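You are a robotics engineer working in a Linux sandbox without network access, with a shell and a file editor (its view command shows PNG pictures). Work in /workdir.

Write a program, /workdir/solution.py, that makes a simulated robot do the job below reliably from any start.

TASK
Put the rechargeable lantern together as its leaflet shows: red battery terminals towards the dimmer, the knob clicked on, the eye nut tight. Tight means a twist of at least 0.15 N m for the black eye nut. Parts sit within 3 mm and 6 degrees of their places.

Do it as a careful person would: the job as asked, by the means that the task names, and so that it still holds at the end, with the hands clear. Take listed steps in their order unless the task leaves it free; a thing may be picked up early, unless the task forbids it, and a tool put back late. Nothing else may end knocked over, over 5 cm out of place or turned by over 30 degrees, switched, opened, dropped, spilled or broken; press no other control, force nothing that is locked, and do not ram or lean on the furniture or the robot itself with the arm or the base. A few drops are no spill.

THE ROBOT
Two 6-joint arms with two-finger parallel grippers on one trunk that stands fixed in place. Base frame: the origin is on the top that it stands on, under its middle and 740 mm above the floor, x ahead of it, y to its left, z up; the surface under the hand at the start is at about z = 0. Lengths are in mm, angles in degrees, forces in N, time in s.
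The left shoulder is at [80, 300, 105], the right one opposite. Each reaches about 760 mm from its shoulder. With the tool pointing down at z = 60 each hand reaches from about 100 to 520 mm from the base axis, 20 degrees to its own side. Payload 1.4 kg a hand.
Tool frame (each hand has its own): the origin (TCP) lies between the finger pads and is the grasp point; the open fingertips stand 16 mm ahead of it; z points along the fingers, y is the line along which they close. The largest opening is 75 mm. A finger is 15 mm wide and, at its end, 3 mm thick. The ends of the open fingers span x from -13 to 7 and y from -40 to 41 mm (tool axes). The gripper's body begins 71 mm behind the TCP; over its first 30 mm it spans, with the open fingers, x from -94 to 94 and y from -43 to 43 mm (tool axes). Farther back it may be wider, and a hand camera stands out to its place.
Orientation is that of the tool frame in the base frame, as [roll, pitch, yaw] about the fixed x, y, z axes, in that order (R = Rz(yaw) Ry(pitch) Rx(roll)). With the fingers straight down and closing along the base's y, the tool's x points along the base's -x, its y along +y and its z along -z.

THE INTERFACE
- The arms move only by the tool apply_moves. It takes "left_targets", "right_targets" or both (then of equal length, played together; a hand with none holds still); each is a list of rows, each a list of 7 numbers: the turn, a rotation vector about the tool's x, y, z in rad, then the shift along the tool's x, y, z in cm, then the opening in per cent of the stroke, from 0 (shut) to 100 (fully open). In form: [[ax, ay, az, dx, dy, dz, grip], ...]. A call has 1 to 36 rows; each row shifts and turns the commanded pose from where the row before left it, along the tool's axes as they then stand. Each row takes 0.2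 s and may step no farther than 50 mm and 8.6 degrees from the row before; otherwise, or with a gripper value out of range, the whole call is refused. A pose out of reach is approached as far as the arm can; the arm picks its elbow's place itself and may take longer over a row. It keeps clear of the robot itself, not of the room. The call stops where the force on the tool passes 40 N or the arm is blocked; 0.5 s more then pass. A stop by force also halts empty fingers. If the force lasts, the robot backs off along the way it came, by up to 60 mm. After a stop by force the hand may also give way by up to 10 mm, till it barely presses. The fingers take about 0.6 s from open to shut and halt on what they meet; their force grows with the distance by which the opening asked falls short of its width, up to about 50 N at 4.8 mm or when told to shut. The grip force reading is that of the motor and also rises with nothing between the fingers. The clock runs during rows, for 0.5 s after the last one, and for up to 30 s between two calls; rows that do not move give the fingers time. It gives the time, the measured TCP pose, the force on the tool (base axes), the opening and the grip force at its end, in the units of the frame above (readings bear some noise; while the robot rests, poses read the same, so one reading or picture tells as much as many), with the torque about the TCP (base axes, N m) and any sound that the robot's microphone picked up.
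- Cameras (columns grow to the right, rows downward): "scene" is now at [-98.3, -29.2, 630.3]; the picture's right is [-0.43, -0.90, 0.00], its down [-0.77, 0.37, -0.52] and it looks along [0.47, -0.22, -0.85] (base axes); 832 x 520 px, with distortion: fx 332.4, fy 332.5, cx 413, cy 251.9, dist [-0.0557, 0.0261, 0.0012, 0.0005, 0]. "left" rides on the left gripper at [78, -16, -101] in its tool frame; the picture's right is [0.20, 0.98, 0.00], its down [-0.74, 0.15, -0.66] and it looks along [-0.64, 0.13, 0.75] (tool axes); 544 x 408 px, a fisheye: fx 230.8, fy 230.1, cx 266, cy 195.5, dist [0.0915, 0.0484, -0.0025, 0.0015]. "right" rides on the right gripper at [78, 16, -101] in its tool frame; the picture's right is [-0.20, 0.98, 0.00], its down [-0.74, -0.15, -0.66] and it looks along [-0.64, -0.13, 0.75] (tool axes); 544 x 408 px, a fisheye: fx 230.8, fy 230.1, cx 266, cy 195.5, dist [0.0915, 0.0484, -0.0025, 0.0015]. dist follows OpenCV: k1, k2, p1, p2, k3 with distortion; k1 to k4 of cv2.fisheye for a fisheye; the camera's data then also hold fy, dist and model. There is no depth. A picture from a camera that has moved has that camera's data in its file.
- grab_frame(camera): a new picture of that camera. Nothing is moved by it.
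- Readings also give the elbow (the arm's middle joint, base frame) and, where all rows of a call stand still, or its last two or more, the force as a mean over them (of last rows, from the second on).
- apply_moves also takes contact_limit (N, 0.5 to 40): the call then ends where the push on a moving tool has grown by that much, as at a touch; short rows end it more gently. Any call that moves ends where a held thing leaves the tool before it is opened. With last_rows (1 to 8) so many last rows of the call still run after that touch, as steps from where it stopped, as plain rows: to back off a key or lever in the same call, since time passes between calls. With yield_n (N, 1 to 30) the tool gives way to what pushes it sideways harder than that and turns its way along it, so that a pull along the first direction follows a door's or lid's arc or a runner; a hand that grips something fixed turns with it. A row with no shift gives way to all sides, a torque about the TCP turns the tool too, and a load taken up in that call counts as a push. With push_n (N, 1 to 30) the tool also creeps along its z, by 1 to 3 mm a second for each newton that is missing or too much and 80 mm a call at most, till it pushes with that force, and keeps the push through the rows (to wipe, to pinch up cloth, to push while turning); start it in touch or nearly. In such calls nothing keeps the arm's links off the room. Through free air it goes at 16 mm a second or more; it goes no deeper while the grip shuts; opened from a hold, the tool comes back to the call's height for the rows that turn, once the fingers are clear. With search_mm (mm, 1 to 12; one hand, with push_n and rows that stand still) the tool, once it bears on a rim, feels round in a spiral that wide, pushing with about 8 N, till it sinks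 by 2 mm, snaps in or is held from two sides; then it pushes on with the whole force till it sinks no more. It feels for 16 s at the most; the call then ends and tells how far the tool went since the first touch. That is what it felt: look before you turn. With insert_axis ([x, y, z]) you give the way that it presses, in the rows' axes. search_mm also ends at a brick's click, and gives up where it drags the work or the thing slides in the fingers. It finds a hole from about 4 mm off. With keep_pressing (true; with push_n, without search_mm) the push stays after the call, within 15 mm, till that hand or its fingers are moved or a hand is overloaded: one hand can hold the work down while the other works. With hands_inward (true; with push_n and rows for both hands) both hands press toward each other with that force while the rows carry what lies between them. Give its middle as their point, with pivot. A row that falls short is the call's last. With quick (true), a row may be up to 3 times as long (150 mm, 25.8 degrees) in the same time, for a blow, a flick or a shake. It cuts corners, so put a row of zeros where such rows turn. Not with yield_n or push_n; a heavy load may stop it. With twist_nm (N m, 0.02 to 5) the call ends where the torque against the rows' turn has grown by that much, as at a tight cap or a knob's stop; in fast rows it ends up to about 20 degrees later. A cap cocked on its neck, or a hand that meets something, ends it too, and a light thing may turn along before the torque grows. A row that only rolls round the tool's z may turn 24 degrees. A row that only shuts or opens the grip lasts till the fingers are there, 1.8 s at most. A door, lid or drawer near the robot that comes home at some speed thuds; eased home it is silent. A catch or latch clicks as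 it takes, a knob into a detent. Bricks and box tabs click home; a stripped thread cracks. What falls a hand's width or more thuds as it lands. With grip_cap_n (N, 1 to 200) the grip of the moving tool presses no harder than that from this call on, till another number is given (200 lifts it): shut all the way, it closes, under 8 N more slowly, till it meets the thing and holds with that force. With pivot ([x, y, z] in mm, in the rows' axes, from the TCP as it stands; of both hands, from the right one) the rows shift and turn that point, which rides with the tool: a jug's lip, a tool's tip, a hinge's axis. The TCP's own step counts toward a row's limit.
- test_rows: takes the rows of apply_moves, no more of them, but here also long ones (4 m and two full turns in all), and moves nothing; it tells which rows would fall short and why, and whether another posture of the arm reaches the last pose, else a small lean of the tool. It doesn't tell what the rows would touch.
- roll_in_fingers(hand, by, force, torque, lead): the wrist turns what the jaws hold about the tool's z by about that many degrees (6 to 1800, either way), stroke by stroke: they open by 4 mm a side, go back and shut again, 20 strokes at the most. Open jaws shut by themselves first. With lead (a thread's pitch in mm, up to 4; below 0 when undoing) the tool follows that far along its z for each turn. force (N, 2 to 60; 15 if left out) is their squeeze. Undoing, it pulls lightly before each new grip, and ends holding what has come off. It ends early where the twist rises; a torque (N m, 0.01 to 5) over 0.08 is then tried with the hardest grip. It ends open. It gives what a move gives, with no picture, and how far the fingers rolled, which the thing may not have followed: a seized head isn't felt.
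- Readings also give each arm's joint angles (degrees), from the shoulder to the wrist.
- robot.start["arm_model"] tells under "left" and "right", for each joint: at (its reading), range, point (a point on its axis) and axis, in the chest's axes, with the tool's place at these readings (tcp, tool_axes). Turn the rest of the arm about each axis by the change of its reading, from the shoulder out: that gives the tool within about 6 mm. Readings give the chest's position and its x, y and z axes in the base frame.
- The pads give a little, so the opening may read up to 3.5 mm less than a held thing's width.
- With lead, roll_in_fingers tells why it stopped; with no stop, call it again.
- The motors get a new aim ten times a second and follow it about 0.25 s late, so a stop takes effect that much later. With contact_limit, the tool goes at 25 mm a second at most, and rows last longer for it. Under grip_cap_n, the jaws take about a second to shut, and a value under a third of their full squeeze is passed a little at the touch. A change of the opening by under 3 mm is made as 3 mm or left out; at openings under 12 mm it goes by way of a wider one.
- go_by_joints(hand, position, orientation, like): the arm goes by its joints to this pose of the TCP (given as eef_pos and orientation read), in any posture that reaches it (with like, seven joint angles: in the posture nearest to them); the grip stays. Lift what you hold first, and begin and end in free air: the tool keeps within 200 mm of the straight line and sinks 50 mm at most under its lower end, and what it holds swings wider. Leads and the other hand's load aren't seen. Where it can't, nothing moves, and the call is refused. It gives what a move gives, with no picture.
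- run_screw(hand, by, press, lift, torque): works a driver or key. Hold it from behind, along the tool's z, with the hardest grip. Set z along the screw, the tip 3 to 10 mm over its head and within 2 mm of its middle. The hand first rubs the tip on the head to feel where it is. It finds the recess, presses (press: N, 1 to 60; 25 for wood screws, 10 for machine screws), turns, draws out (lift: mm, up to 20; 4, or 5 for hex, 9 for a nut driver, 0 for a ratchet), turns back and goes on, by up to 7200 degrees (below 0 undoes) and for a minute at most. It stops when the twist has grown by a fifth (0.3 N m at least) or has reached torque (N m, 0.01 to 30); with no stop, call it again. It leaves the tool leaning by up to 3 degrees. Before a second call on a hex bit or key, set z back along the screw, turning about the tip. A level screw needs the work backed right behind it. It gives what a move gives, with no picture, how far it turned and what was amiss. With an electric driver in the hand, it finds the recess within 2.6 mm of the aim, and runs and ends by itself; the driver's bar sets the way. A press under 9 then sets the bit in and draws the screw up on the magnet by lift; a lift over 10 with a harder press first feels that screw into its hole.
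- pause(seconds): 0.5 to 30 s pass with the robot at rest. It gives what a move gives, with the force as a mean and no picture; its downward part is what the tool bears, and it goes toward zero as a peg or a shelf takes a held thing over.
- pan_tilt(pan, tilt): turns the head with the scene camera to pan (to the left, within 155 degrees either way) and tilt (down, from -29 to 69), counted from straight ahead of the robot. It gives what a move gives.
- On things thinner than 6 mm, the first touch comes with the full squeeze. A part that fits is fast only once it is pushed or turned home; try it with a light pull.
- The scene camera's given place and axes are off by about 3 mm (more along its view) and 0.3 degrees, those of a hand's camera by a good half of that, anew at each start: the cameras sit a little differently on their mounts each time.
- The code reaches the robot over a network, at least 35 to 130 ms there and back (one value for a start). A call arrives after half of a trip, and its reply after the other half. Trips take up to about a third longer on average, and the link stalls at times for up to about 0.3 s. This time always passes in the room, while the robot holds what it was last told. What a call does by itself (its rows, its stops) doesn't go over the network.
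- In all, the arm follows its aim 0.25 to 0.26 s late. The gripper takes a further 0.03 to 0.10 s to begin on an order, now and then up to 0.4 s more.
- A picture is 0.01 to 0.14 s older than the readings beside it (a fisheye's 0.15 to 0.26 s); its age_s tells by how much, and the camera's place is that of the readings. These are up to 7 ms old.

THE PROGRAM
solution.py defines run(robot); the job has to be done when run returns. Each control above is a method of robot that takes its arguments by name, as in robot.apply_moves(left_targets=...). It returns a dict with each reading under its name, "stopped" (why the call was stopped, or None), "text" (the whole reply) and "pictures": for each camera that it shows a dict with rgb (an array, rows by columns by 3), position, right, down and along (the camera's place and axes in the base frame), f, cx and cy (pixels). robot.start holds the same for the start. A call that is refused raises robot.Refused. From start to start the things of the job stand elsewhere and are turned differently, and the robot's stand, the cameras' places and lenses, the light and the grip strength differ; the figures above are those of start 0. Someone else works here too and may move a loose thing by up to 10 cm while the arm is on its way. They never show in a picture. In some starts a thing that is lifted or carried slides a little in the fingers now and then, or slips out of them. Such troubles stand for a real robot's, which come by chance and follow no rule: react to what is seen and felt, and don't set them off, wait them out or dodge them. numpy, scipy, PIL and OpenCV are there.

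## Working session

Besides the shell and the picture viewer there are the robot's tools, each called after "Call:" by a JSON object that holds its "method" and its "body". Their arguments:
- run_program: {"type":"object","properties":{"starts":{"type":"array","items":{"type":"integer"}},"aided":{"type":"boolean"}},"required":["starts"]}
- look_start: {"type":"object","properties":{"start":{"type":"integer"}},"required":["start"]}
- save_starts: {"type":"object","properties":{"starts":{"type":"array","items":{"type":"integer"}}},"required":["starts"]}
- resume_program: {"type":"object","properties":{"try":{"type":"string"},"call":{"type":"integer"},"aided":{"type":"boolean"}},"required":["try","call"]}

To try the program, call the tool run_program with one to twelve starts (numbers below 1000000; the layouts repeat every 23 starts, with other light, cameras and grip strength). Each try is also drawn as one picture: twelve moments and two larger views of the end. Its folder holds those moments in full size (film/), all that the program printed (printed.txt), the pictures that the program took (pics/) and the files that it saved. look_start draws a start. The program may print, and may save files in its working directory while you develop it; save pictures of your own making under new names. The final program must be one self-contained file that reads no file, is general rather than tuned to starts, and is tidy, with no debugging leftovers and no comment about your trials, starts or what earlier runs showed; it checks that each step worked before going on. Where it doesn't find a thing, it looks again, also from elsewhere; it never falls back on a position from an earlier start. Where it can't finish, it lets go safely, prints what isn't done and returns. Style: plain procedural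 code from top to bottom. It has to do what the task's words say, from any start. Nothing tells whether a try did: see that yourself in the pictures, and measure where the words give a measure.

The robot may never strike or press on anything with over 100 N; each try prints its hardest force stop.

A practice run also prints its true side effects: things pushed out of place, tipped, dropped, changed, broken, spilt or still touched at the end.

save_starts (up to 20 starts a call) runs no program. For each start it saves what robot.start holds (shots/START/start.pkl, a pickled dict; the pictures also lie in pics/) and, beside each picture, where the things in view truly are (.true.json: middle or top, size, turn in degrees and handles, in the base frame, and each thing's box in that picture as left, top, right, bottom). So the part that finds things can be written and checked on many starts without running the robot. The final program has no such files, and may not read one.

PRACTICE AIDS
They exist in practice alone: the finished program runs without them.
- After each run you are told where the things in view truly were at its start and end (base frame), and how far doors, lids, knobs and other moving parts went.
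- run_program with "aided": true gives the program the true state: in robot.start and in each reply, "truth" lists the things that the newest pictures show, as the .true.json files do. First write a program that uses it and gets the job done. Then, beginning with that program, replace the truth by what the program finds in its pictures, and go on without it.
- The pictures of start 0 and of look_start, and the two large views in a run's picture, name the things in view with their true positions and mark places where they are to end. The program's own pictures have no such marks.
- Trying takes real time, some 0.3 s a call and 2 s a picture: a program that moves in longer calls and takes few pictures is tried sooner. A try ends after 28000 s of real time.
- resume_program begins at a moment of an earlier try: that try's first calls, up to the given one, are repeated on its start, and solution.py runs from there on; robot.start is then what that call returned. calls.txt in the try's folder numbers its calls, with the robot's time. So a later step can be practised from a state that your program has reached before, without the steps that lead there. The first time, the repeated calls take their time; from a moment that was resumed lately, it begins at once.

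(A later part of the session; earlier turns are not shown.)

```bash
cd /workdir/dev && wc -l src/* && cat src/10_geometry* src/20_shapes*
```

```text
   129 src/10_geometry.py
   174 src/20_shapes.py
   215 src/30_pictures.py
   295 src/40_estimate.py
   112 src/50_room.py
   121 src/52_fallen.py
   175 src/55_survey.py
   308 src/60_plan.py
   181 src/70_motion.py
   139 src/80_look.py
   342 src/85_handle.py
   155 src/90_run.py
  2346 total
"""Puts the rechargeable lantern together in the order of its leaflet.

The head camera finds the parts.  The hand cameras then fit each part's shape to its picture, which also
calibrates the arms.  Every part is picked, measured in the fingers, felt into its seat and checked there.
Lengths are in mm and angles in degrees; a pose is a 4 x 4 matrix in the base frame.
"""
import functools
import re

import cv2
import numpy as np
from numpy.linalg import inv, norm
from scipy.linalg import block_diag
from scipy.ndimage import gaussian_filter1d, minimum_filter
from scipy.spatial.transform import Rotation


class Trouble(Exception):
    """A step did not work out."""


class Stuck(Exception):
    """The job cannot be finished."""


# ---------------------------------------------------------------- poses and arms

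X, Y, Z = 0, 1, 2
HANDS = ("right", "left")
SIDE = {"right": 1, "left": -1}
JOINT_LOW = np.array([-148., -88, 2, -88, 2, -118])
JOINT_HIGH = np.array([173., 118, 175, 88, 178, 118])

dice = np.random.default_rng(1)


def shift(x=0., y=0., z=0.):
    place = np.stack(np.broadcast_arrays(x, y, z), -1)
    pose = np.tile(np.eye(4), place.shape[:-1] + (1, 1))
    pose[..., :3, 3] = place
    return pose


def turn(axis, degrees):
    angle = np.radians(degrees)
    pose = np.tile(np.eye(4), np.shape(angle) + (1, 1))
    i, j = (axis + 1) % 3, (axis + 2) % 3
    pose[..., i, i] = pose[..., j, j] = np.cos(angle)
    pose[..., j, i], pose[..., i, j] = np.sin(angle), -np.sin(angle)
    return pose


def twist(six):
    """The pose made of a shift and a rotation vector."""
    six = np.asarray(six, float)
    pose = shift(six[..., 0], six[..., 1], six[..., 2])
    turns = Rotation.from_rotvec(six[..., 3:].reshape(-1, 3), degrees=True).as_matrix()
    pose[..., :3, :3] = turns.reshape(six.shape[:-1] + (3, 3))
    return pose


def untwist(pose):
    turns = Rotation.from_matrix(pose[..., :3, :3].reshape(-1, 3, 3)).as_rotvec(degrees=True)
    return np.concatenate([pose[..., :3, 3], turns.reshape(pose.shape[:-2] + (3,))], -1)


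def moved(pose, points):
    return points @ np.swapaxes(pose[..., :3, :3], -1, -2) + pose[..., None, :3, 3]


def grid(*axes):
    return np.stack(np.meshgrid(*axes, indexing="ij"), -1).reshape(-1, len(axes))


def ramp(value, zero, one):
    return np.clip((value - zero) / (one - zero), 0, 1)


def heading(pose):
    return np.degrees(np.arctan2(pose[1, 0], pose[0, 0]))


def shoulder(hand):
    return np.array([60., -300 * SIDE[hand], 105])


def link_poses(hand, joints):
    """The frames of upper arm, forearm, wrist and tool."""
    q, side = np.moveaxis(joints, -1, 0), SIDE[hand]
    upper = shift(*shoulder(hand)) @ turn(Z, side * q[0]) @ shift(x=20) @ turn(Y, q[1])
    fore = upper @ shift(z=264) @ turn(Y, q[2])
    wrist = fore @ shift(-60, 0, 245) @ turn(Y, q[3])
    tool = wrist @ shift(z=74) @ turn(X, side * (q[4] - 90)) @ turn(Z, side * q[5]) @ shift(44, 0, 166.3)
    return upper, fore, wrist, tool


def tool_pose(hand, joints):
    return link_poses(hand, joints)[-1]


def arm_joints(hand, tool):
    """The joint angles that give these tool poses; beyond reach the elbow comes out below its range."""
    side = SIDE[hand]
    wrist = (tool @ shift(-44, 0, -166.3))[..., :3, 3] - shoulder(hand)
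    swing = np.degrees(np.arctan2(wrist[..., 1], wrist[..., 0]))
    local = turn(Z, -swing) @ tool
    pitch = (np.arctan2(local[..., 0, 2], local[..., 2, 2]) + .6) % (2 * np.pi) - .6
    out = norm(wrist[..., :2], axis=-1) - 20 - 74 * np.sin(pitch)
    up = wrist[..., 2] - 74 * np.cos(pitch)
    fore = np.hypot(60, 245)
    cosine = (out ** 2 + up ** 2 - 264 ** 2 - fore ** 2) / (2 * 264 * fore)
    bend = np.where(cosine < .985, np.arccos(cosine.clip(-1, 1)), -1)
    lean = np.degrees(np.arctan2(out, up) - np.arctan2(fore * np.sin(bend), 264 + fore * np.cos(bend)))
    elbow = np.degrees(bend + np.arctan2(60, 245))
    sway = np.degrees(np.arcsin(-local[..., 1, 2].clip(-1, 1)))
    roll = np.degrees(np.arctan2(local[..., 1, 0], local[..., 1, 1]))
    return np.stack([side * swing, lean, elbow, np.degrees(pitch) - lean - elbow, 90 + side * sway, side * roll], -1)


def joint_room(joints):
    """How far a posture is from the joints' limits, and from having the wrist over the shoulder."""
    lean, elbow, pitch = np.moveaxis(np.radians(np.cumsum(joints[..., 1:4], -1)), -1, 0)
    out = 20 + 264 * np.sin(lean) + 245 * np.sin(elbow) - 60 * np.cos(elbow) + 74 * np.sin(pitch)
    return np.minimum(np.minimum(joints - JOINT_LOW, JOINT_HIGH - joints).min(-1), (out - 70) / 4)


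def pointing_down(yaw, tilt):
    """The tool with its camera towards yaw; a tilt above 0 raises the camera's side."""
    return turn(Z, np.add(yaw, 180)) @ turn(Y, np.add(tilt, 180))
# ---------------------------------------------------------------- shapes of the parts and of the hand

# Each paint is a colour class and a brightness.  "blank" gives no edges, "eye" is the room that
# the nut's eye may take up, and "finger" is the robot's own.
PAINTS = {
    "table": ("table", 100), "red": ("red", 90), "dark red": ("red", 50),
    "blue": ("blue", 90), "dark blue": ("blue", 55), "yellow": ("yellow", 140), "ochre": ("yellow", 100),
    "white": ("white", 205), "grey": ("white", 130),
    "steel": ("steel", 120), "black": ("black", 25), "green": ("green", 70),
    "glass": ("glass", 120), "rim": ("glass", 150), "hole": ("hole", 20),
    "blank": ("blank", 0), "eye": ("blank", 0), "finger": ("finger", 50)}
PAINT = {name: index for index, name in enumerate(PAINTS)}
COLOUR = np.array([colour for colour, _ in PAINTS.values()])
BRIGHTNESS = np.array([brightness for _, brightness in PAINTS.values()])
# What is shiny, pale or green has no sure colour against its background.
VAGUE = np.isin(list(PAINTS), ("steel", "glass", "rim", "white", "grey", "green", "hole", "dark blue"))

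# Cross sections of a finger: z, then its span in x and in y from the pad.
FINGER = np.array([(-72, -94, 8, 3, 26), (-46, -46, 8, 2, 25), (-12, -18, 7.5, 0, 9), (16, -3, 7.5, 0, 3)])
# Its outline as the hand's camera sees it: x, y from the pad, z.
FINGER_OUTLINE = np.array([(7.1, 19.3, -41.8), (7.2, 7.1, -12.9), (7, 2.4, 14.3), (6.1, 0, 14.8), (-4.3, -.2, 14.2),
                           (-18.4, -.1, -1.8), (-41.3, 1.4, -27.7)])


def loft(rings, paints):
    """The quadrangles that join each ring of points to the next, and their paints."""
    rings = np.array(rings, float)
    ahead = np.roll(rings, -1, 1)
    faces = np.stack([rings[:-1], ahead[:-1], ahead[1:], rings[1:]], 2)
    return faces.reshape(-1, 4, 3), np.repeat([PAINT[paint] for paint in paints], rings.shape[1])


def lathe(start, *steps, at=(0, 0), sides=40):
    """A turned shape, from (radius, z) along steps of (paint, radius, z)."""
    angle = np.arange(sides) * 2 * np.pi / sides
    circle = np.c_[np.cos(angle), np.sin(angle)]
    rings = [np.c_[circle * r + at, np.full(sides, z)] for r, z in [start] + [step[1:] for step in steps]]
    return loft(rings, [step[0] for step in steps])


def oblong(x0, x1, y0, y1, z):
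    return [(x0, y0, z), (x1, y0, z), (x1, y1, z), (x0, y1, z)]


def block(x, y, half_x, half_y, start, *steps):
    """Like lathe for oblongs; the radius counts from their outline, and None closes the face."""
    rings = [oblong(x, x, y, y, z) if r is None else oblong(x - half_x - r, x + half_x + r, y - half_y - r, y + half_y + r, z)
             for r, z in [start] + [step[1:] for step in steps]]
    return loft(rings, [step[0] for step in steps])


def join(*pieces):
    return np.concatenate([piece[0] for piece in pieces]), np.concatenate([piece[1] for piece in pieces])


def posed(pose, piece):
    return moved(pose, piece[0].reshape(-1, 3)).reshape(-1, 4, 3), piece[1]


def with_seams(piece):
    """Adds the rows (face, side, face beyond that side) that edges are drawn from."""
    corners, open_sides, seams = np.round(piece[0] * 50).astype(int).tolist(), {}, []
    for face, side in np.ndindex(len(corners), 4):
        a, b = tuple(corners[face][side]), tuple(corners[face][(side + 1) % 4])
        if a != b and (b, a) in open_sides:
            other, other_side = open_sides[b, a]
            seams += [(face, side, other), (other, other_side, face)]
        open_sides[a, b] = face, side
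    return piece[0], piece[1], np.array(seams)


def spot(x, y, z, radius, paint):
    return lathe((0, z - .1), (paint, radius, z + .1), (paint, 0, z + .1), at=(x, y), sides=16)


def patch(x, y, z, half_x, half_y, paint):
    return block(x, y, half_x, half_y, (None, z - .1), (paint, 0, z + .1), (paint, None, z + .1))


def pocket(x, y, half_x, half_y):
    return block(x, y, half_x, half_y, (2.2, 4), ("dark red", 2.2, 14), ("red", 0, 14), ("dark red", 0, 4))


def hand_shape(gap):
    pieces = [block(-43, 0, 51, 43, (None, -92), ("finger", 0, -92), ("finger", 0, -62), ("finger", None, -62))]
    for side in (1, -1):
        rings = [oblong(x0 - 1.5, x1 + 1.5, *sorted(side * (gap / 2 + np.array([y0 - .6, y1 + 1]))), z)
                 for z, x0, x1, y0, y1 in FINGER]
        pieces.append(loft(rings + [[np.mean(rings[-1], 0)] * 4], ["finger"] * 4))
    return join(*pieces)


def hand_balls(hand, gap):
    """Rows of (x, y, z, radius, radius that the robot keeps clear of itself) that fill the gripper and its camera."""
    balls = [(x, y, -76, 15, 23) for x in (-80, -56, -31, -6) for y in (-30, -10, 10, 30)]
    balls += [(-44, 0, z, 31, 31) for z in (-108, -140, -170)]
    balls += [(x, SIDE[hand] * (x + 44) * .135, -116, 11, 0) for x in (-4, 11, 26, 41, 56)]
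    balls.append((84, SIDE[hand] * 17, -108, 21, 8))
    for z, count in ((14.5, 3), (6, 3), (-5, 3), (-18, 3), (-34, 3), (-52, 3), (-66, 4)):
        x0, x1, y0, y1 = (np.interp(z, FINGER[:, 0], column) for column in FINGER.T[1:])
        radius = (y1 - y0) / 2
        balls += [(x, side * (gap / 2 + y0 + radius), z, radius, radius)
                  for x in np.linspace(x0 + radius, x1 - radius, count) for side in (1, -1)]
    return np.array(balls, float)


ROD_TOP = 158.5
SHAPES = {
    "base": lathe((0, 0), ("dark red", 58, 0), ("dark red", 58, 23), ("dark red", 54.3, 23), ("dark red", 54.3, 27.5),
                  ("dark red", 52, 27.5), ("dark red", 52, 4), ("dark red", 6, 4), ("dark red", 6, 10), ("dark red", 2.9, 10),
                  ("steel", 2.9, ROD_TOP - 2), ("steel", 2, ROD_TOP), ("steel", 0, ROD_TOP)),
    "battery": join(block(0, 0, 11, 25, (None, 0), ("dark blue", 0, 0), ("dark blue", 0, 34), ("blue", None, 34)),
                    patch(0, -17, 34.2, 8, 6, "red"), patch(0, 17, 34.2, 8, 6, "black")),
    "dimmer": join(block(0, 0, 15, 8, (None, 0), ("black", 0, 0), ("black", 0, 23.4), ("green", 0, 25), ("green", None, 25)),
                   lathe((6.9, 25), ("steel", 6.9, 34), ("steel", 3, 34), ("steel", 3, 54), ("steel", 0, 54), sides=20)),
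    "deck": lathe((0, 0), ("dark red", 58, 0), ("dark red", 58, 23.3), ("red", 13.5, 23.3), ("dark red", 13.5, 35),
                  ("red", 3.8, 35), ("hole", 0, 35)),
    "knob": lathe((0, 0), ("hole", 3.2, 0), ("ochre", 8.4, 0), ("ochre", 8.4, 15), ("yellow", 0, 15), sides=24),
    "reflector": lathe((14.4, 0), ("blank", 22, 0), ("blank", 22, 7.5), ("steel", 14.4, 13), ("blank", 14.4, 0)),
    "column": lathe((0, 0), ("grey", 11.3, 0), ("grey", 11.5, 6), ("grey", 11.5, 58), ("grey", 11.3, 64),
                    ("white", 3.6, 64), ("blank", 0, 64), sides=28),
    "globe": lathe((22.6, 0), ("glass", 25, 0), ("glass", 25, 84), ("rim", 22.6, 84), ("glass", 22.6, 0)),
    "hood": lathe((0, 0), ("dark red", 22, 0), ("dark red", 22, 5), ("dark red", 40, 5), ("dark red", 40, 7.5),
                  ("red", 14, 17), ("dark red", 14, 27), ("red", 3.6, 27), ("hole", 0, 27)),
    "nut": join(lathe((0, 0), ("black", 14, 0), ("black", 14, 15), ("black", 0, 15), sides=28),
                lathe((0, 15), ("eye", 9, 19), ("eye", 10, 26), ("eye", 0, 32), sides=8)),
    "leaflet": loft([[(0, 0, 0)] * 4, oblong(-210, 210, -96, 45, 0), oblong(-210, 210, 38, 45, 265), [(0, 42, 265)] * 4],
                    ["blank"] * 3)}
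# What shows the turn of the base and the deck: more shape, and marks as (class, x, y, z) on them and what they carry.
DETAILS = {
    "base": join(pocket(0, -38, 16.25, 9.1), *[piece for x in (26, -26) for piece in (
        pocket(x, 3, 12.35, 26.3), patch(x, -11.4, 4.2, 4.45, .8, "white"), patch(x, -11.4, 4.25, .8, 4.45, "white"))]),
    "deck": spot(0, -38, 23.5, 4, "hole")}
MARKS = {"base": [("pale", 26, -11.4, 4), ("pale", -26, -11.4, 4)],
         "battery": [("blue", 0, 0, 34), ("black", 0, 17, 34)],
         "dimmer": [("green", 11, 0, 25), ("green", -11, 0, 25), ("pale", 0, 0, 52)],
         "deck": [("hole", 0, -38, 24), ("pale", 0, -51, 24)],
         "knob": [("yellow", 0, 0, 15)]}

# The room a kind takes up, as upright solids: (half x, half y, rounding, wall thickness, height).
FULL = 1e4
BULK = {
    "base": [(0, 0, 58, 6, 29), (0, 0, 52, FULL, 14), (0, 0, 3, FULL, ROD_TOP)],
    "battery": [(11, 25, 0, FULL, 35)],
    "dimmer": [(15, 8, 0, FULL, 25), (0, 0, 7, FULL, 34), (0, 0, 3, FULL, 54)],
    "deck": [(0, 0, 58, FULL, 24), (0, 0, 27.6, 2, 27), (0, 0, 13.5, FULL, 35)],
    "knob": [(0, 0, 8.5, FULL, 15)],
    "reflector": [(0, 0, 22, FULL, 13)],
    "column": [(0, 0, 12, FULL, 64)],
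    "globe": [(0, 0, 25, FULL, 84)],
    "hood": [(0, 0, 40, FULL, 9), (0, 0, 26, FULL, 14), (0, 0, 14, FULL, 27)],
    "nut": [(0, 0, 14, FULL, 15), (0, 0, 10, FULL, 31)]}
# The parts in the leaflet's order: kind, main colour and seat on the base.  The dimmer sits towards -y,
# and so does a battery's red terminal.
PARTS = {
    "base": ("base", "red", (0, 0, 0)),
    "first battery": ("battery", "blue", (26, 3, 4.5)),
    "second battery": ("battery", "blue", (-26, 3, 4.5)),
    "dimmer": ("dimmer", "dark", (0, -38, 4)),
    "deck": ("deck", "red", (0, 0, 24)),
    "knob": ("knob", "yellow", (0, -38, 48)),
    "reflector": ("reflector", "steel", (0, 0, 47)),
    "column": ("column", "white", (0, 0, 59)),
    "globe": ("globe", "glass", (0, 0, 47)),
    "hood": ("hood", "red", (0, 0, 125.5)),
    "nut": ("nut", "black", (0, 0, 152.5))}
KIND = {name: part[0] for name, part in PARTS.items()}
BOXY = [name for name, kind in KIND.items() if kind in ("battery", "dimmer")]
MAIN_COLOUR = {name: part[1] for name, part in PARTS.items()}
SEAT = {name: shift(*part[2]) for name, part in PARTS.items()}
RADIUS = {name: np.hypot(*BULK[kind][0][:2]) + BULK[kind][0][2] for name, kind in KIND.items()}
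HEIGHT = {name: max(solid[4] for solid in BULK[kind]) for name, kind in KIND.items()}
PLAIN = {kind: with_seams(shape) for kind, shape in SHAPES.items()}
DETAILED = {kind: with_seams(join(SHAPES[kind], detail)) for kind, detail in DETAILS.items()}
```

```bash
cd /workdir/dev && cat src/30_pictures* src/40_estimate*
```

```text
# ---------------------------------------------------------------- pictures

table_shades = {}


def pixels(view, points):
    """Where points in the camera's frame fall in its picture."""
    x, y, z = np.moveaxis(points, -1, 0)
    k = view["dist"]
    if view["model"] == "fisheye":
        off = np.hypot(x, y) + 1e-9
        angle = np.arctan2(off, z)
        scale = angle * np.polyval([*k[3::-1], 1], np.minimum(angle, 1.5) ** 2) / off
        u, v = x * scale, y * scale
    else:
        x, y = x / np.maximum(z, 1), y / np.maximum(z, 1)
        r2 = np.minimum(x * x + y * y, 3)
        scale = 1 + r2 * (k[0] + r2 * (k[1] + r2 * k[4])) + 2 * (k[2] * y + k[3] * x).clip(-.01, .01)
        u, v = x * scale + k[3] * r2, y * scale + k[2] * r2
    return np.stack([u * view["f"] + view["cx"], v * view["fy"] + view["cy"]], -1)


def rays(view, uv):
    """The unit rays through these pixels, in the camera's frame."""
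    focal, centre = np.array([view["f"], view["fy"]]), np.array([view["cx"], view["cy"]])
    flat = (uv - centre) / focal
    if view["model"] == "fisheye":
        off = norm(flat, axis=-1, keepdims=True) + 1e-9
        angles = np.linspace(0, 1.5, 300)
        angle = np.interp(off, angles * np.polyval([*view["dist"][3::-1], 1], angles ** 2), angles)
        return np.concatenate([np.sin(angle) * flat / off, np.cos(angle)], -1)
    ray = np.concatenate([flat, np.ones_like(flat[..., :1])], -1)
    for _ in range(5):
        ray[..., :2] += (uv - pixels(view, ray * 100)) / focal
    return ray / norm(ray, axis=-1, keepdims=True)


def sample(image, uv):
    """The image at these pixels, and 0 beyond its border."""
    flat = np.float32(uv).reshape(-1, 2).clip(-9, 9999)
    padded = np.resize(flat, (len(flat) // 1000 + 1, 1000, 2))
    values = cv2.remap(image, padded, None, cv2.INTER_LINEAR)
    return values.reshape((-1,) + image.shape[2:])[:len(flat)].reshape(uv.shape[:-1] + image.shape[2:])


def colour_classes(camera, rgb):
    """How much each pixel is of each colour, whatever the light; the green table is the grey card."""
    image = rgb.astype(np.float32)
    bare = image[(image[..., 1] > image[..., 0] * 1.1 + 3) & (image[..., 1] > image[..., 2] * 1.1 + 3)]
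    shades = table_shades.setdefault(camera, [])
    shades.append(np.r_[np.median(bare, 0) * len(bare), len(bare)] if len(bare) else np.r_[100, 127, 97, 1])
    total = np.sum(shades, 0)
    image *= np.float32([100, 127, 97] / total[:3] * total[3])
    r, g, b = cv2.GaussianBlur(image, (0, 0), .6).transpose(2, 0, 1)
    warm, sunny, light = (r - g) / (r + g + 12), (g - b) / (g + b + 12), (r + g + b) / 3
    blue = ramp(sunny, 0, -.18) * ramp(warm + 4 * sunny, 0, -.1) * ramp(light, 12, 25)
    red = ramp(warm, .08, .3) * ramp(sunny, .5, .3) * (1 - blue)
    yellow = ramp(sunny, .22, .42) * ramp(warm, -.06, .02) * ramp(warm, .45, .3) * ramp(light, 35, 55)
    table = ramp((sunny - warm) / 2, .045, .095) * (1 - yellow)
    plain = (1 - red) * (1 - blue) * (1 - yellow)
    black = ramp(light, 75, 45) * plain * np.maximum(1 - table, ramp(light, 45, 30))
    green = ramp(-warm, .13, .24) * ramp(sunny, .08, .16) * ramp(light, 20, 35)
    return {
        "image": image, "red": red, "yellow": yellow, "blue": blue, "table": table, "steel": plain * (1 - table),
        "black": black, "green": green, "dark": np.maximum(black, green),
        "white": ramp(light, 85, 150) * (1 - red) * (1 - table) * (1 - blue),
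        "glass": ramp(sunny, .115, .07) * ramp(light, 60, 90) * (1 - red) * (1 - blue),
        "hole": ramp(r / (cv2.blur(r, (15, 15)) + 5), .7, .35),
        "pale": ramp(g - cv2.blur(g, (15, 15)), 5, 50)}


def normals(faces):
    return np.cross(faces[:, 2] - faces[:, 0], faces[:, 3] - faces[:, 1])


def cast(faces, directions):
    """The nearest face that each ray from the origin meets (or -1), and its distance."""
    normal = normals(faces)
    offset = (normal * faces[:, 0]).sum(1)
    facing = np.flatnonzero(offset < 0)
    walls = np.float32(np.cross(faces[facing], np.roll(faces[facing], -1, 1)))
    within = np.ones((len(directions), len(facing)), bool)
    for side in range(4):
        within &= np.float32(directions) @ walls[:, side].T <= 0
    ray, hit = np.nonzero(within)
    hit = facing[hit]
    distance = offset[hit] / np.minimum((normal[hit] * directions[ray]).sum(1), -1e-9)
    order = np.argsort(-distance)
    face, depth = np.full(len(directions), -1), np.full(len(directions), np.inf)
    face[ray[order]], depth[ray[order]] = hit[order], distance[order]
    return face, depth


def render(view, faces):
    """A coarse cast for the whole picture: for each pixel the face that shows (or -1), and its distance."""
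    height, width = view["rgb"].shape[:2]
    lattice = grid(np.arange(1.5, height + 1, 4), np.arange(1.5, width + 1, 4))[:, ::-1]
    coarse = np.reshape(cast(faces, rays(view, lattice)), (2, (height + 3) // 4, -1))
    face, depth = coarse.repeat(4, 1).repeat(4, 2)[:, :height, :width]
    return np.int32(face), np.float32(depth.clip(0, 1e4))


def stencil(view, shape, pose):
    """Points of a shape that the camera sees, by colour class, and points just round its outline."""
    faces, paint = posed(inv(view["pose"]) @ pose, shape)
    uv = pixels(view, faces.reshape(-1, 3))
    low, high = uv.min(0), uv.max(0)
    pad = 2 + .14 * (high - low)
    directions = rays(view, grid(*np.linspace(low - pad, high + pad, 36).T))
    face, depth = cast(faces, directions)
    beside, near = (minimum_filter(depth.reshape(36, 36), size).ravel() for size in (3, 7))
    colour = np.where(face >= 0, COLOUR[paint[face]], np.where(np.isinf(beside) & np.isfinite(near), "around", "blank"))
    points = moved(view["pose"], directions * np.where(face >= 0, depth, np.minimum(near, 1e4))[:, None])
    return {name: points[colour == name] for name in sorted(set(colour) - {"blank", "hole"})}


def likeness(view, groups, main_colour, shifts):
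    """How well a stencil agrees with the picture at each of these shifts, from 0 to 1."""
    inside, total, around, shown = 0, 1e-9, 0, 1
    for colour, points in groups.items():
        weight = len(points) ** .5
        points = points[np.linspace(0, len(points) - 1, min(len(points), int(6 + 2 * weight))).astype(int)]
        uv = pixels(view, moved(inv(view["pose"]), points + shifts[:, None]))
        clear = sample(view["clear"], uv)
        seen = clear.sum(1) + 1e-9
        if colour == "around":
            fits = (1 - sample(view[main_colour], uv)) * (.6 + .4 * sample(view["table"], uv))
            around = (fits * clear).sum(1) / seen
        else:
            inside += weight * (sample(view[colour], uv) * clear).sum(1) / len(points)
            total += weight * seen / len(points)
        if colour in ("around", main_colour):
            shown = shown * ramp(seen / len(points), .15, .6)
    return inside / total * around * shown + np.zeros(len(shifts))


def match(view, shape, main_colour, pose, reach, step, turns=(0,), taken=()):
    """The best likeness of a shape on the table within reach of a pose, and the pose that gives it."""
    best = (-1, pose)
    for _ in range(3):
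        line = np.arange(-int(reach / step), int(reach / step) + 1) * step
        shifts = grid(line, line, [0])
        shifts = shifts[norm(shifts, axis=1) <= reach + 1e-6]
        free = np.ones(len(shifts))
        for place, room in taken:
            free *= norm((pose[:3, 3] + shifts - place)[:, :2], axis=1) > room
        best = (-1, pose)
        for degrees in turns:
            turned = shift(*pose[:3, 3]) @ turn(Z, degrees) @ shift(*-pose[:3, 3]) @ pose
            scores = likeness(view, stencil(view, shape, turned), main_colour, shifts) * free
            if scores.max() > best[0]:
                best = scores.max(), shift(*shifts[scores.argmax()]) @ turned
        if best[0] < .15:
            break
        pose, reach, step = best[1], 1.5 * step, step / 2
        if len(turns) > 1:
            turns = np.array([-.5, 0, .5]) * (turns[1] - turns[0])
    return best


def outline(view, shape, local, others):
    """Points along the edges of a shape that should show, with the paints on their two sides."""
    faces, paint = posed(local, shape)
    facing = (normals(faces) * faces[:, 0]).sum(1) < 0
    face, side, beyond = shape[2].T
    keep = facing[face] & (COLOUR[paint[face]] != "blank") & (~facing[beyond] | (paint[face] < paint[beyond]))
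    face, side = face[keep], side[keep]
    a, b = faces[face, side], faces[face, (side + 1) % 4]
    lengths = norm(pixels(view, a) - pixels(view, b), axis=1).clip(1e-6, 300)
    ends = np.r_[0, np.cumsum(lengths)]
    along = np.arange(.5, ends[-1], max(1.5, ends[-1] / 900))
    edge = np.searchsorted(ends, along) - 1
    share = (along - ends[edge]) / lengths[edge]
    share = share / (share + (1 - share) * (norm(b, axis=1) / norm(a, axis=1))[edge])
    points = a[edge] + (b - a)[edge] * share[:, None]
    uv, far = pixels(view, points), norm(points, axis=1)
    tangent = pixels(view, points + (b - a)[edge] * 1e-3) - uv
    outward = tangent[:, ::-1] * [-1, 1] / (norm(tangent, axis=1, keepdims=True) + 1e-12)
    all_faces, all_paint = join((faces, paint), *others)
    hit, depth = cast(all_faces, rays(view, np.concatenate([uv + off * outward for off in (-.15, .15, -1.2, 1.2)])))
    hit, depth = hit.reshape(4, -1), depth.reshape(4, -1)
    sides = np.append(all_paint, PAINT["table"])[hit]
    keep = (abs(depth[0] - far) < 12) & (depth[:2].max(0) > far - 2) & (sides[0] == paint[face[edge]]) & (sides[0] != sides[1])
    broad = np.where(COLOUR[sides[0]] == COLOUR[sides[1]], sides[2:] == sides[:2], COLOUR[sides[2:]] == COLOUR[sides[:2]])
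    keep &= broad.all(0) & (sides[1] != PAINT["finger"])
    keep &= (uv > 5).all(1) & (uv < np.array(view["rgb"].shape[1::-1]) - 6).all(1) & (points[:, Z] > .3 * far)
    rim = (hit[1] < 0) | (hit[1] >= len(faces))
    return moved(inv(local), points[keep]), outward[keep], sides[:2, keep], rim[keep]


def find_edges(view, uv, outward, sides, reach):
    """How far out from each point its edge lies in the picture, in pixels, and how sure that is."""
    def falling(profile, width):
        return -gaussian_filter1d(profile, width, axis=1, order=1, mode="nearest")

    offsets = np.arange(-reach - 4, reach + 4.1, .5)
    lines = uv[:, None] + offsets[:, None] * outward[:, None]
    lines = np.stack([lines + across * (outward[:, ::-1] * [-1, 1])[:, None] for across in (-1, 0, 1)])
    rgb, row = sample(view["image"], lines).mean(0), np.arange(len(uv))
    inner, outer = COLOUR[sides]
    profile = np.zeros(rgb.shape[:2])
    for colour in sorted((set(inner) | set(outer)) - {"table", "blank"}):
        profile += sample(view[colour], lines).mean(0) * (1. * (inner == colour) - (outer == colour))[:, None]
    shaded = inner == outer
    profile[shaded] = (rgb.mean(2) * np.sign(BRIGHTNESS[sides[0]] - BRIGHTNESS[sides[1]])[:, None] / 90)[shaded]
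    fall = falling(profile, 1.6)
    vague = VAGUE[sides[0]] & ~shaded
    fall[vague] = (fall.clip(0) + .45 * norm(falling(rgb, 1.6), axis=2) / (rgb.mean(2) + 30))[vague]
    fall *= (fall >= np.roll(fall, 1, 1)) & (fall > np.roll(fall, -1, 1)) & (abs(offsets) <= reach + .5)
    at = np.argmax(fall * np.exp(-.5 * (offsets / reach) ** 2), 1).clip(7, len(offsets) - 8)
    sure = ramp(fall[row, at], .012, .07) * np.where(shaded, .3, 1)
    fall = falling((rgb * (rgb[row, at - 4] - rgb[row, at + 4])[:, None]).sum(2), 1.2)
    at += np.argmax(fall[row[:, None], at[:, None] + np.arange(-3, 4)], 1) - 3
    before, peak, after = (fall[row, at + step] for step in (-1, 0, 1))
    return offsets[at] + np.clip(.25 * (before - after) / np.minimum(before - 2 * peak + after, -1e-6), -.5, .5), sure
# ---------------------------------------------------------------- where the parts and the hands truly are

# One Kalman filter holds each part's pose error and each arm's errors: six steady joint offsets,
# six that change with the posture, and the camera's place on the hand.
SLOTS = {hand: np.arange(18) + 18 * index for index, hand in enumerate(HANDS)}
SLOTS.update({name: np.arange(6) + 36 + 6 * index for index, name in enumerate(PARTS)})
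UNKNOWNS = 36 + 6 * len(PARTS)
POSTURE_SPREAD = .2
ARM_SPREAD = np.r_[[2.] * 6, [POSTURE_SPREAD] * 6, [1.8] * 3, [.25] * 3]
SEATED_SPREAD = np.array([.6, .6, 1, .5, .5, 2])

covariance = np.zeros((UNKNOWNS, UNKNOWNS))
arms = {}    # per hand: read joints, finger gap, errors, camera mount, command
things = {}  # per part: what it is on (a hand, the base, or None for the table), its pose on that, if its turn is known


def located(name, change=np.zeros(UNKNOWNS)):
    """The pose of a part, or of a hand as its camera has it, with the unknowns changed by so much."""
    own = change[..., SLOTS[name]]
    if name in HANDS:
        errors = arms[name]["errors"] + own
        return tool_pose(name, arms[name]["joints"] + errors[..., :6] + errors[..., 6:12]) @ twist(errors[..., 12:])
    pose, parent = things[name]["pose"] @ twist(own), things[name]["on"]
    return located(parent, change) @ pose if parent else pose


def offsets(hand):
    return arms[hand]["errors"][:6] + arms[hand]["errors"][6:12]


def true_joints(hand):
    return arms[hand]["joints"] + offsets(hand)


def true_tool(hand):
    return tool_pose(hand, true_joints(hand))


def note_joints(hand, tool):
    """Takes a new reading; the offsets that depend on the posture fade as the arm travels."""
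    joints, slots = arm_joints(hand, tool), SLOTS[hand][6:12]
    kept = np.exp(-max(0, abs(joints - arms[hand]["joints"]).max() - .1) / 60)
    arms[hand]["joints"] = joints
    arms[hand]["errors"][6:12] *= kept
    covariance[slots] *= kept
    covariance[:, slots] *= kept
    covariance[slots, slots] += POSTURE_SPREAD ** 2 * (1 - kept ** 2)


def doubt(name, spread):
    covariance[SLOTS[name], SLOTS[name]] += np.square(spread)


def assume(name, parent, pose, spread):
    """Starts a part's estimate anew."""
    things[name] = {"turn known": False, **things.get(name, {}), "on": parent, "pose": pose}
    covariance[SLOTS[name]] = covariance[:, SLOTS[name]] = 0
    doubt(name, spread)


def assume_on_table(name, pose, spread, turn_spread):
    up = abs(pose[Z, :3])
    assume(name, None, pose, np.r_[spread * (1 - up) + .1, turn_spread * up + .1])


def respin(name, degrees):
    """Turns a part's estimate about its own axis, and takes that turn as roughly known."""
    slots, spin = SLOTS[name], np.kron(np.eye(2), turn(Z, -degrees)[:3, :3])
    spin[5] = 0
    covariance[slots] = spin @ covariance[slots]
    covariance[:, slots] = covariance[:, slots] @ spin.T
    doubt(name, [0, 0, 0, 0, 0, 6])
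    things[name].update({"pose": things[name]["pose"] @ turn(Z, degrees), "turn known": True})


def parts_on(parent):
    return [name for name, thing in things.items() if thing["on"] == parent]


def carried_with(name):
    """The parts that count as one body with the base, once the deck hides its inside."""
    return [part for part in parts_on(name) if KIND[part] != "battery"] if "deck" in parts_on(name) else []


def shape_of(name):
    """The shape to fit, with its seams."""
    def own(part):
        detailed = KIND[part] in DETAILED and things[part]["turn known"] and not carried_with(part)
        return (DETAILED if detailed else PLAIN)[KIND[part]]

    shapes = [own(name)] + [(*posed(things[part]["pose"], own(part)), own(part)[2]) for part in carried_with(name)]
    firsts = np.cumsum([0] + [len(shape[0]) for shape in shapes])
    return *join(*shapes), np.concatenate([shape[2] + [first, 0, first] for shape, first in zip(shapes, firsts)])


def whole_shape(name):
    return join(PLAIN[KIND[name]], *[posed(things[part]["pose"], PLAIN[KIND[part]]) for part in parts_on(name)])


def middle(name):
    return moved(located(name), np.array([[0, 0, min(HEIGHT[name], 60) / 2]]))[0]


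def camera_pose(picture):
    return np.r_[np.c_[picture["right"], picture["down"], picture["along"], picture["position"]], [[0, 0, 0, 1]]]


def hand_view(hand, picture):
    """A hand camera's picture with its colour classes, and where neither fingers nor load hide the scene."""
    mount = arms[hand]["mount"]
    note_joints(hand, camera_pose(picture) @ inv(mount))
    view = {**picture, **colour_classes(hand, picture["rgb"]), "camera": hand, "pose": located(hand) @ mount}
    view["hand"] = posed(inv(view["pose"]) @ true_tool(hand), hand_shape(arms[hand]["gap"]))
    load = [posed(inv(view["pose"]) @ located(name), whole_shape(name)) for name in parts_on(hand)]
    view["clear"] = cv2.blur(np.float32(render(view, join(view["hand"], *load)[0])[0] < 0), (5, 5))
    return view


def neighbours(view, name):
    """The shapes, in the camera's frame, that may hide a part or show behind it."""
    def cone(part):
        centre = moved(inv(view["pose"]) @ located(part), np.array([[0, 0, HEIGHT[part] / 2]]))[0]
        return centre / norm(centre), np.arcsin(min(1, np.hypot(RADIUS[part], HEIGHT[part] / 2) / norm(centre)))

    axis, width = cone(name)
    others = [part for part in things if part not in [name, *carried_with(name)]]
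    near = [part for part in others if np.arccos(min(1, cone(part)[0] @ axis)) < width + cone(part)[1]]
    return [view["hand"]] + [posed(inv(view["pose"]) @ located(part), PLAIN[KIND[part]]) for part in near]


def expected(view, name, change):
    """A part's pose in the camera's frame, how that follows the unknowns, and its covariance."""
    changes = change + np.r_[np.zeros((1, UNKNOWNS)), 1e-3 * np.eye(UNKNOWNS)]
    local = inv(located(view["camera"], changes) @ arms[view["camera"]]["mount"]) @ located(name, changes)
    slope = untwist(inv(local[0]) @ local[1:]).T / 1e-3
    ray = inv(local[0])[:3, 3]
    size = max(RADIUS[name], HEIGHT[name] / 2)
    shape_error = block_diag(np.eye(3) * (.1 + norm(ray) / 1500) ** 2 + np.outer(ray, ray) * (.15 / size) ** 2,
                             np.eye(3) * (.1 + 12 / size) ** 2)
    return local[0], slope, slope @ covariance @ slope.T + shape_error


def robust_step(rows, off, sure, reach, prior, ahead, step):
    """The change that best closes the gaps to the edges found, heeding those less that disagree; and what it then knows."""
    for width in np.geomspace(reach, max(.5, reach / 3), 6):
        weight = sure / (1 + ((off - rows @ step) / width) ** 2) ** 2 / max(.6, width / 2) ** 2
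        knowledge = rows.T @ (rows * weight[:, None]) + prior
        step = np.linalg.solve(knowledge, rows.T @ (off * weight) - prior @ ahead)
    return step, knowledge


def align_camera(hand, picture):
    """Measures how a camera sits on its hand by the outline of the open fingers."""
    def seen(errors, along):
        edge = np.array([np.interp(along, range(len(FINGER_OUTLINE)), column) for column in FINGER_OUTLINE.T]).T
        points = np.concatenate([(edge + [0, arms[hand]["gap"] / 2, 0]) * [1, side, 1] for side in (1, -1)])
        return pixels(view, moved(inv(twist(errors) @ arms[hand]["mount"]), points))

    view, errors = {**picture, **colour_classes(hand, picture["rgb"])}, np.zeros(6)
    along = grid(range(len(FINGER_OUTLINE) - 1), np.arange(.1, 1, .1)).sum(1)
    sides = np.tile([[PAINT["steel"]], [PAINT["table"]]], 2 * len(along))
    for reach in (9, 6, 4, 2.5, 1.5):
        uv = seen(errors, along)
        tangent = (seen(errors, along + 1e-3) - uv) * np.repeat([1, -1], len(along))[:, None]
        outward = tangent[:, ::-1] * [-1, 1] / norm(tangent, axis=1, keepdims=True)
        off, sure = find_edges(view, uv, outward, sides, reach)
        rows = ((seen(errors + 1e-3 * np.eye(6), along) - uv) * outward).sum(2).T / 1e-3
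        step, knowledge = robust_step(rows, off, sure, reach, np.diag(ARM_SPREAD[12:] ** -2), errors, np.zeros(6))
        errors = errors + step
    if np.mean((abs(off - rows @ step) < .7) & (sure > .25)) > .65:
        slots = SLOTS[hand][12:]
        arms[hand]["errors"][12:] = errors
        covariance[np.ix_(slots, slots)] = inv(knowledge) + np.diag([.4, .4, .4, .05, .05, .05]) ** 2


def fit(view, name, guess, reach):
    """Draws a part's edges onto the picture's, from a guess in the camera's frame; None if too few show."""
    shape, others = shape_of(name), neighbours(view, name)
    local, change, bias = guess, np.zeros(UNKNOWNS), 0
    nudges = twist(1e-3 * np.eye(6))
    for reach in np.geomspace(reach, 1.5, 3 + int(reach / 2.5)):
        pose, slope, spread = expected(view, name, change)
        ahead = slope @ change + untwist(inv(pose) @ local)
        points, outward, sides, rim = outline(view, shape, local, others)
        if len(points) < 12:
            return None
        uv = pixels(view, moved(local, points))
        off, sure = find_edges(view, uv, outward, sides, reach)
        rows = np.c_[((pixels(view, moved(local @ nudges, points)) - uv) * outward).sum(2).T / 1e-3, rim]
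        prior = block_diag(inv(spread), 1 / .25 ** 2)
        step, knowledge = robust_step(rows, off, sure, reach, prior, np.r_[ahead, 0], np.r_[np.zeros(6), bias])
        local, bias, ahead = local @ twist(step[:6]), step[6], ahead + step[:6]
        gain = covariance @ slope.T @ inv(spread)
        change = gain @ ahead
    plain = COLOUR[sides[0]] != COLOUR[sides[1]]
    agrees = (abs(off - rows @ step) < 1.2) & (sure > .25)
    return {"local": local, "change": change, "learnt": gain @ (spread - inv(knowledge)[:6, :6]) @ gain.T,
            "surprise": ahead @ inv(spread) @ ahead, "quality": (agrees & plain).sum() / (plain.sum() + 6)}


def merit(result):
    return result["quality"] - result["surprise"] / 150 if result else 0


def accept(view, result):
    covariance[:] -= (result["learnt"] + result["learnt"].T) / 2
    for hand in HANDS:
        arms[hand]["errors"] += result["change"][SLOTS[hand]]
    for name, thing in things.items():
        thing["pose"] = thing["pose"] @ twist(result["change"][SLOTS[name]])
    view["pose"] = located(view["camera"]) @ arms[view["camera"]]["mount"]


def marked_turn(view, name, local):
    """By how much the base or the deck must turn for its marks to lie where they show; None if another turn may fit too."""
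    turns, score, hidden = np.arange(-180, 180, 1.5), 0, 0
    if inv(local)[Z, 3] < .55 * norm(local[:3, 3]):
        return None
    for part in carried_with(name) or [name] + parts_on(name):
        pose = local @ turn(Z, turns) @ inv(located(name)) @ located(part)
        for colour, *place in MARKS.get(KIND[part], ()):
            uv = pixels(view, moved(pose, place + grid([-2, 0, 2], [-2, 0, 2], [0])))
            score = score + (sample(view[colour], uv) * sample(view["clear"], uv)).mean(1) ** .5
            hidden = np.maximum(hidden, 1 - sample(view["clear"], uv).mean(1))
    best = score.argmax()
    rival = (score + .6 * hidden)[abs((turns - turns[best] + 180) % 360 - 180) > 30].max()
    return turns[best] if score[best] > max(.9, rival + .2) else None


def taken_places(name):
    return [(located(part)[:3, 3], .8 * RADIUS[part]) for part in parts_on(None) if part != name and "seen" in things[part]]


def sight(view, name, far=False):
    """Finds a part on the table in a hand's picture, near its expected place or far round it."""
    local, _, spread = expected(view, name, np.zeros(UNKNOWNS))
    reach = 130 if far else 4 + 3 * np.sqrt(np.trace(spread[:3, :3]))
    boxy, turns = name in BOXY, (0,)
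    if boxy:
        turns = np.arange(0, 360, 20) if far or not things[name]["turn known"] else (-8, 0, 8)
    step = max(1.5, min(RADIUS[name] / 5, reach / 3), reach / 28)
    score, pose = match(view, whole_shape(name), MAIN_COLOUR[name], located(name), reach, step, turns, taken_places(name))
    if score < .3:
        return False
    guess, before = inv(view["pose"]) @ pose, (dict(things[name]), covariance.copy())
    pixel_reach = np.clip(3 + np.radians(np.sqrt(np.trace(spread[3:, 3:]))) * HEIGHT[name] * view["f"] / norm(local[:3, 3]), 4, 16)
    if boxy and not things[name]["turn known"]:
        respin(name, heading(inv(located(name)) @ pose))
    result = None if far else fit(view, name, guess, pixel_reach)
    # What surprises has been moved; where that does not explain it either, the arm is not where it was thought to be.
    if far or result and result["surprise"] > 30:
        things[name]["turn known"] &= boxy or bool(norm((pose - located(name))[:3, 3]) < 8)
        assume_on_table(name, pose, 15, 10)
        result = fit(view, name, guess, pixel_reach)
    if result and result["surprise"] > 30 and result["quality"] > .8:
        doubt(view["camera"], ARM_SPREAD * (np.arange(18) < 6))
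        result = fit(view, name, guess, pixel_reach)
    if result and name in DETAILS and not (parts_on(name) and things[name]["turn known"]):
        degrees = marked_turn(view, name, result["local"])
        if degrees is not None and (abs(degrees) > 10 or not things[name]["turn known"]):
            respin(name, degrees)
            result = fit(view, name, result["local"] @ turn(Z, degrees), 3)
    if not result or result["quality"] < .5 or result["surprise"] > 40:
        things[name], covariance[:] = before
        return False
    accept(view, result)
    things[name]["seen"] = True
    room["clutter"] = [piece for piece in room["clutter"] if distance(middle(name), [piece]) > 0]
    return True


def refine(view, name, reach=4):
    """Fits a part that is held or already in place, from where it is expected."""
    result = fit(view, name, inv(view["pose"]) @ located(name), reach)
    if not result or result["quality"] < .45 or result["surprise"] > 30:
        return False
    accept(view, result)
    return True


def sits(view, name):
    """Whether a part on the base shows within the allowed play of its place."""
    before = covariance.copy()
    doubt(name, [1.5, 1.5, 2, 2.5, 2.5, 2.5])
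    result = fit(view, name, inv(view["pose"]) @ located(name), 6)
    covariance[:] = before
    if merit(result) < (.72 if name in BOXY else .45):
        return False
    error = result["change"][SLOTS[name]]
    return norm(error[:3]) < 3 and norm(error[3:5]) < 6


def in_view(view, name):
    centre = moved(inv(view["pose"]), middle(name)[None])
    return norm(centre) < 360 and centre[0, Z] > .55 * norm(centre) and sample(view["clear"], pixels(view, centre))[0] > .5
```

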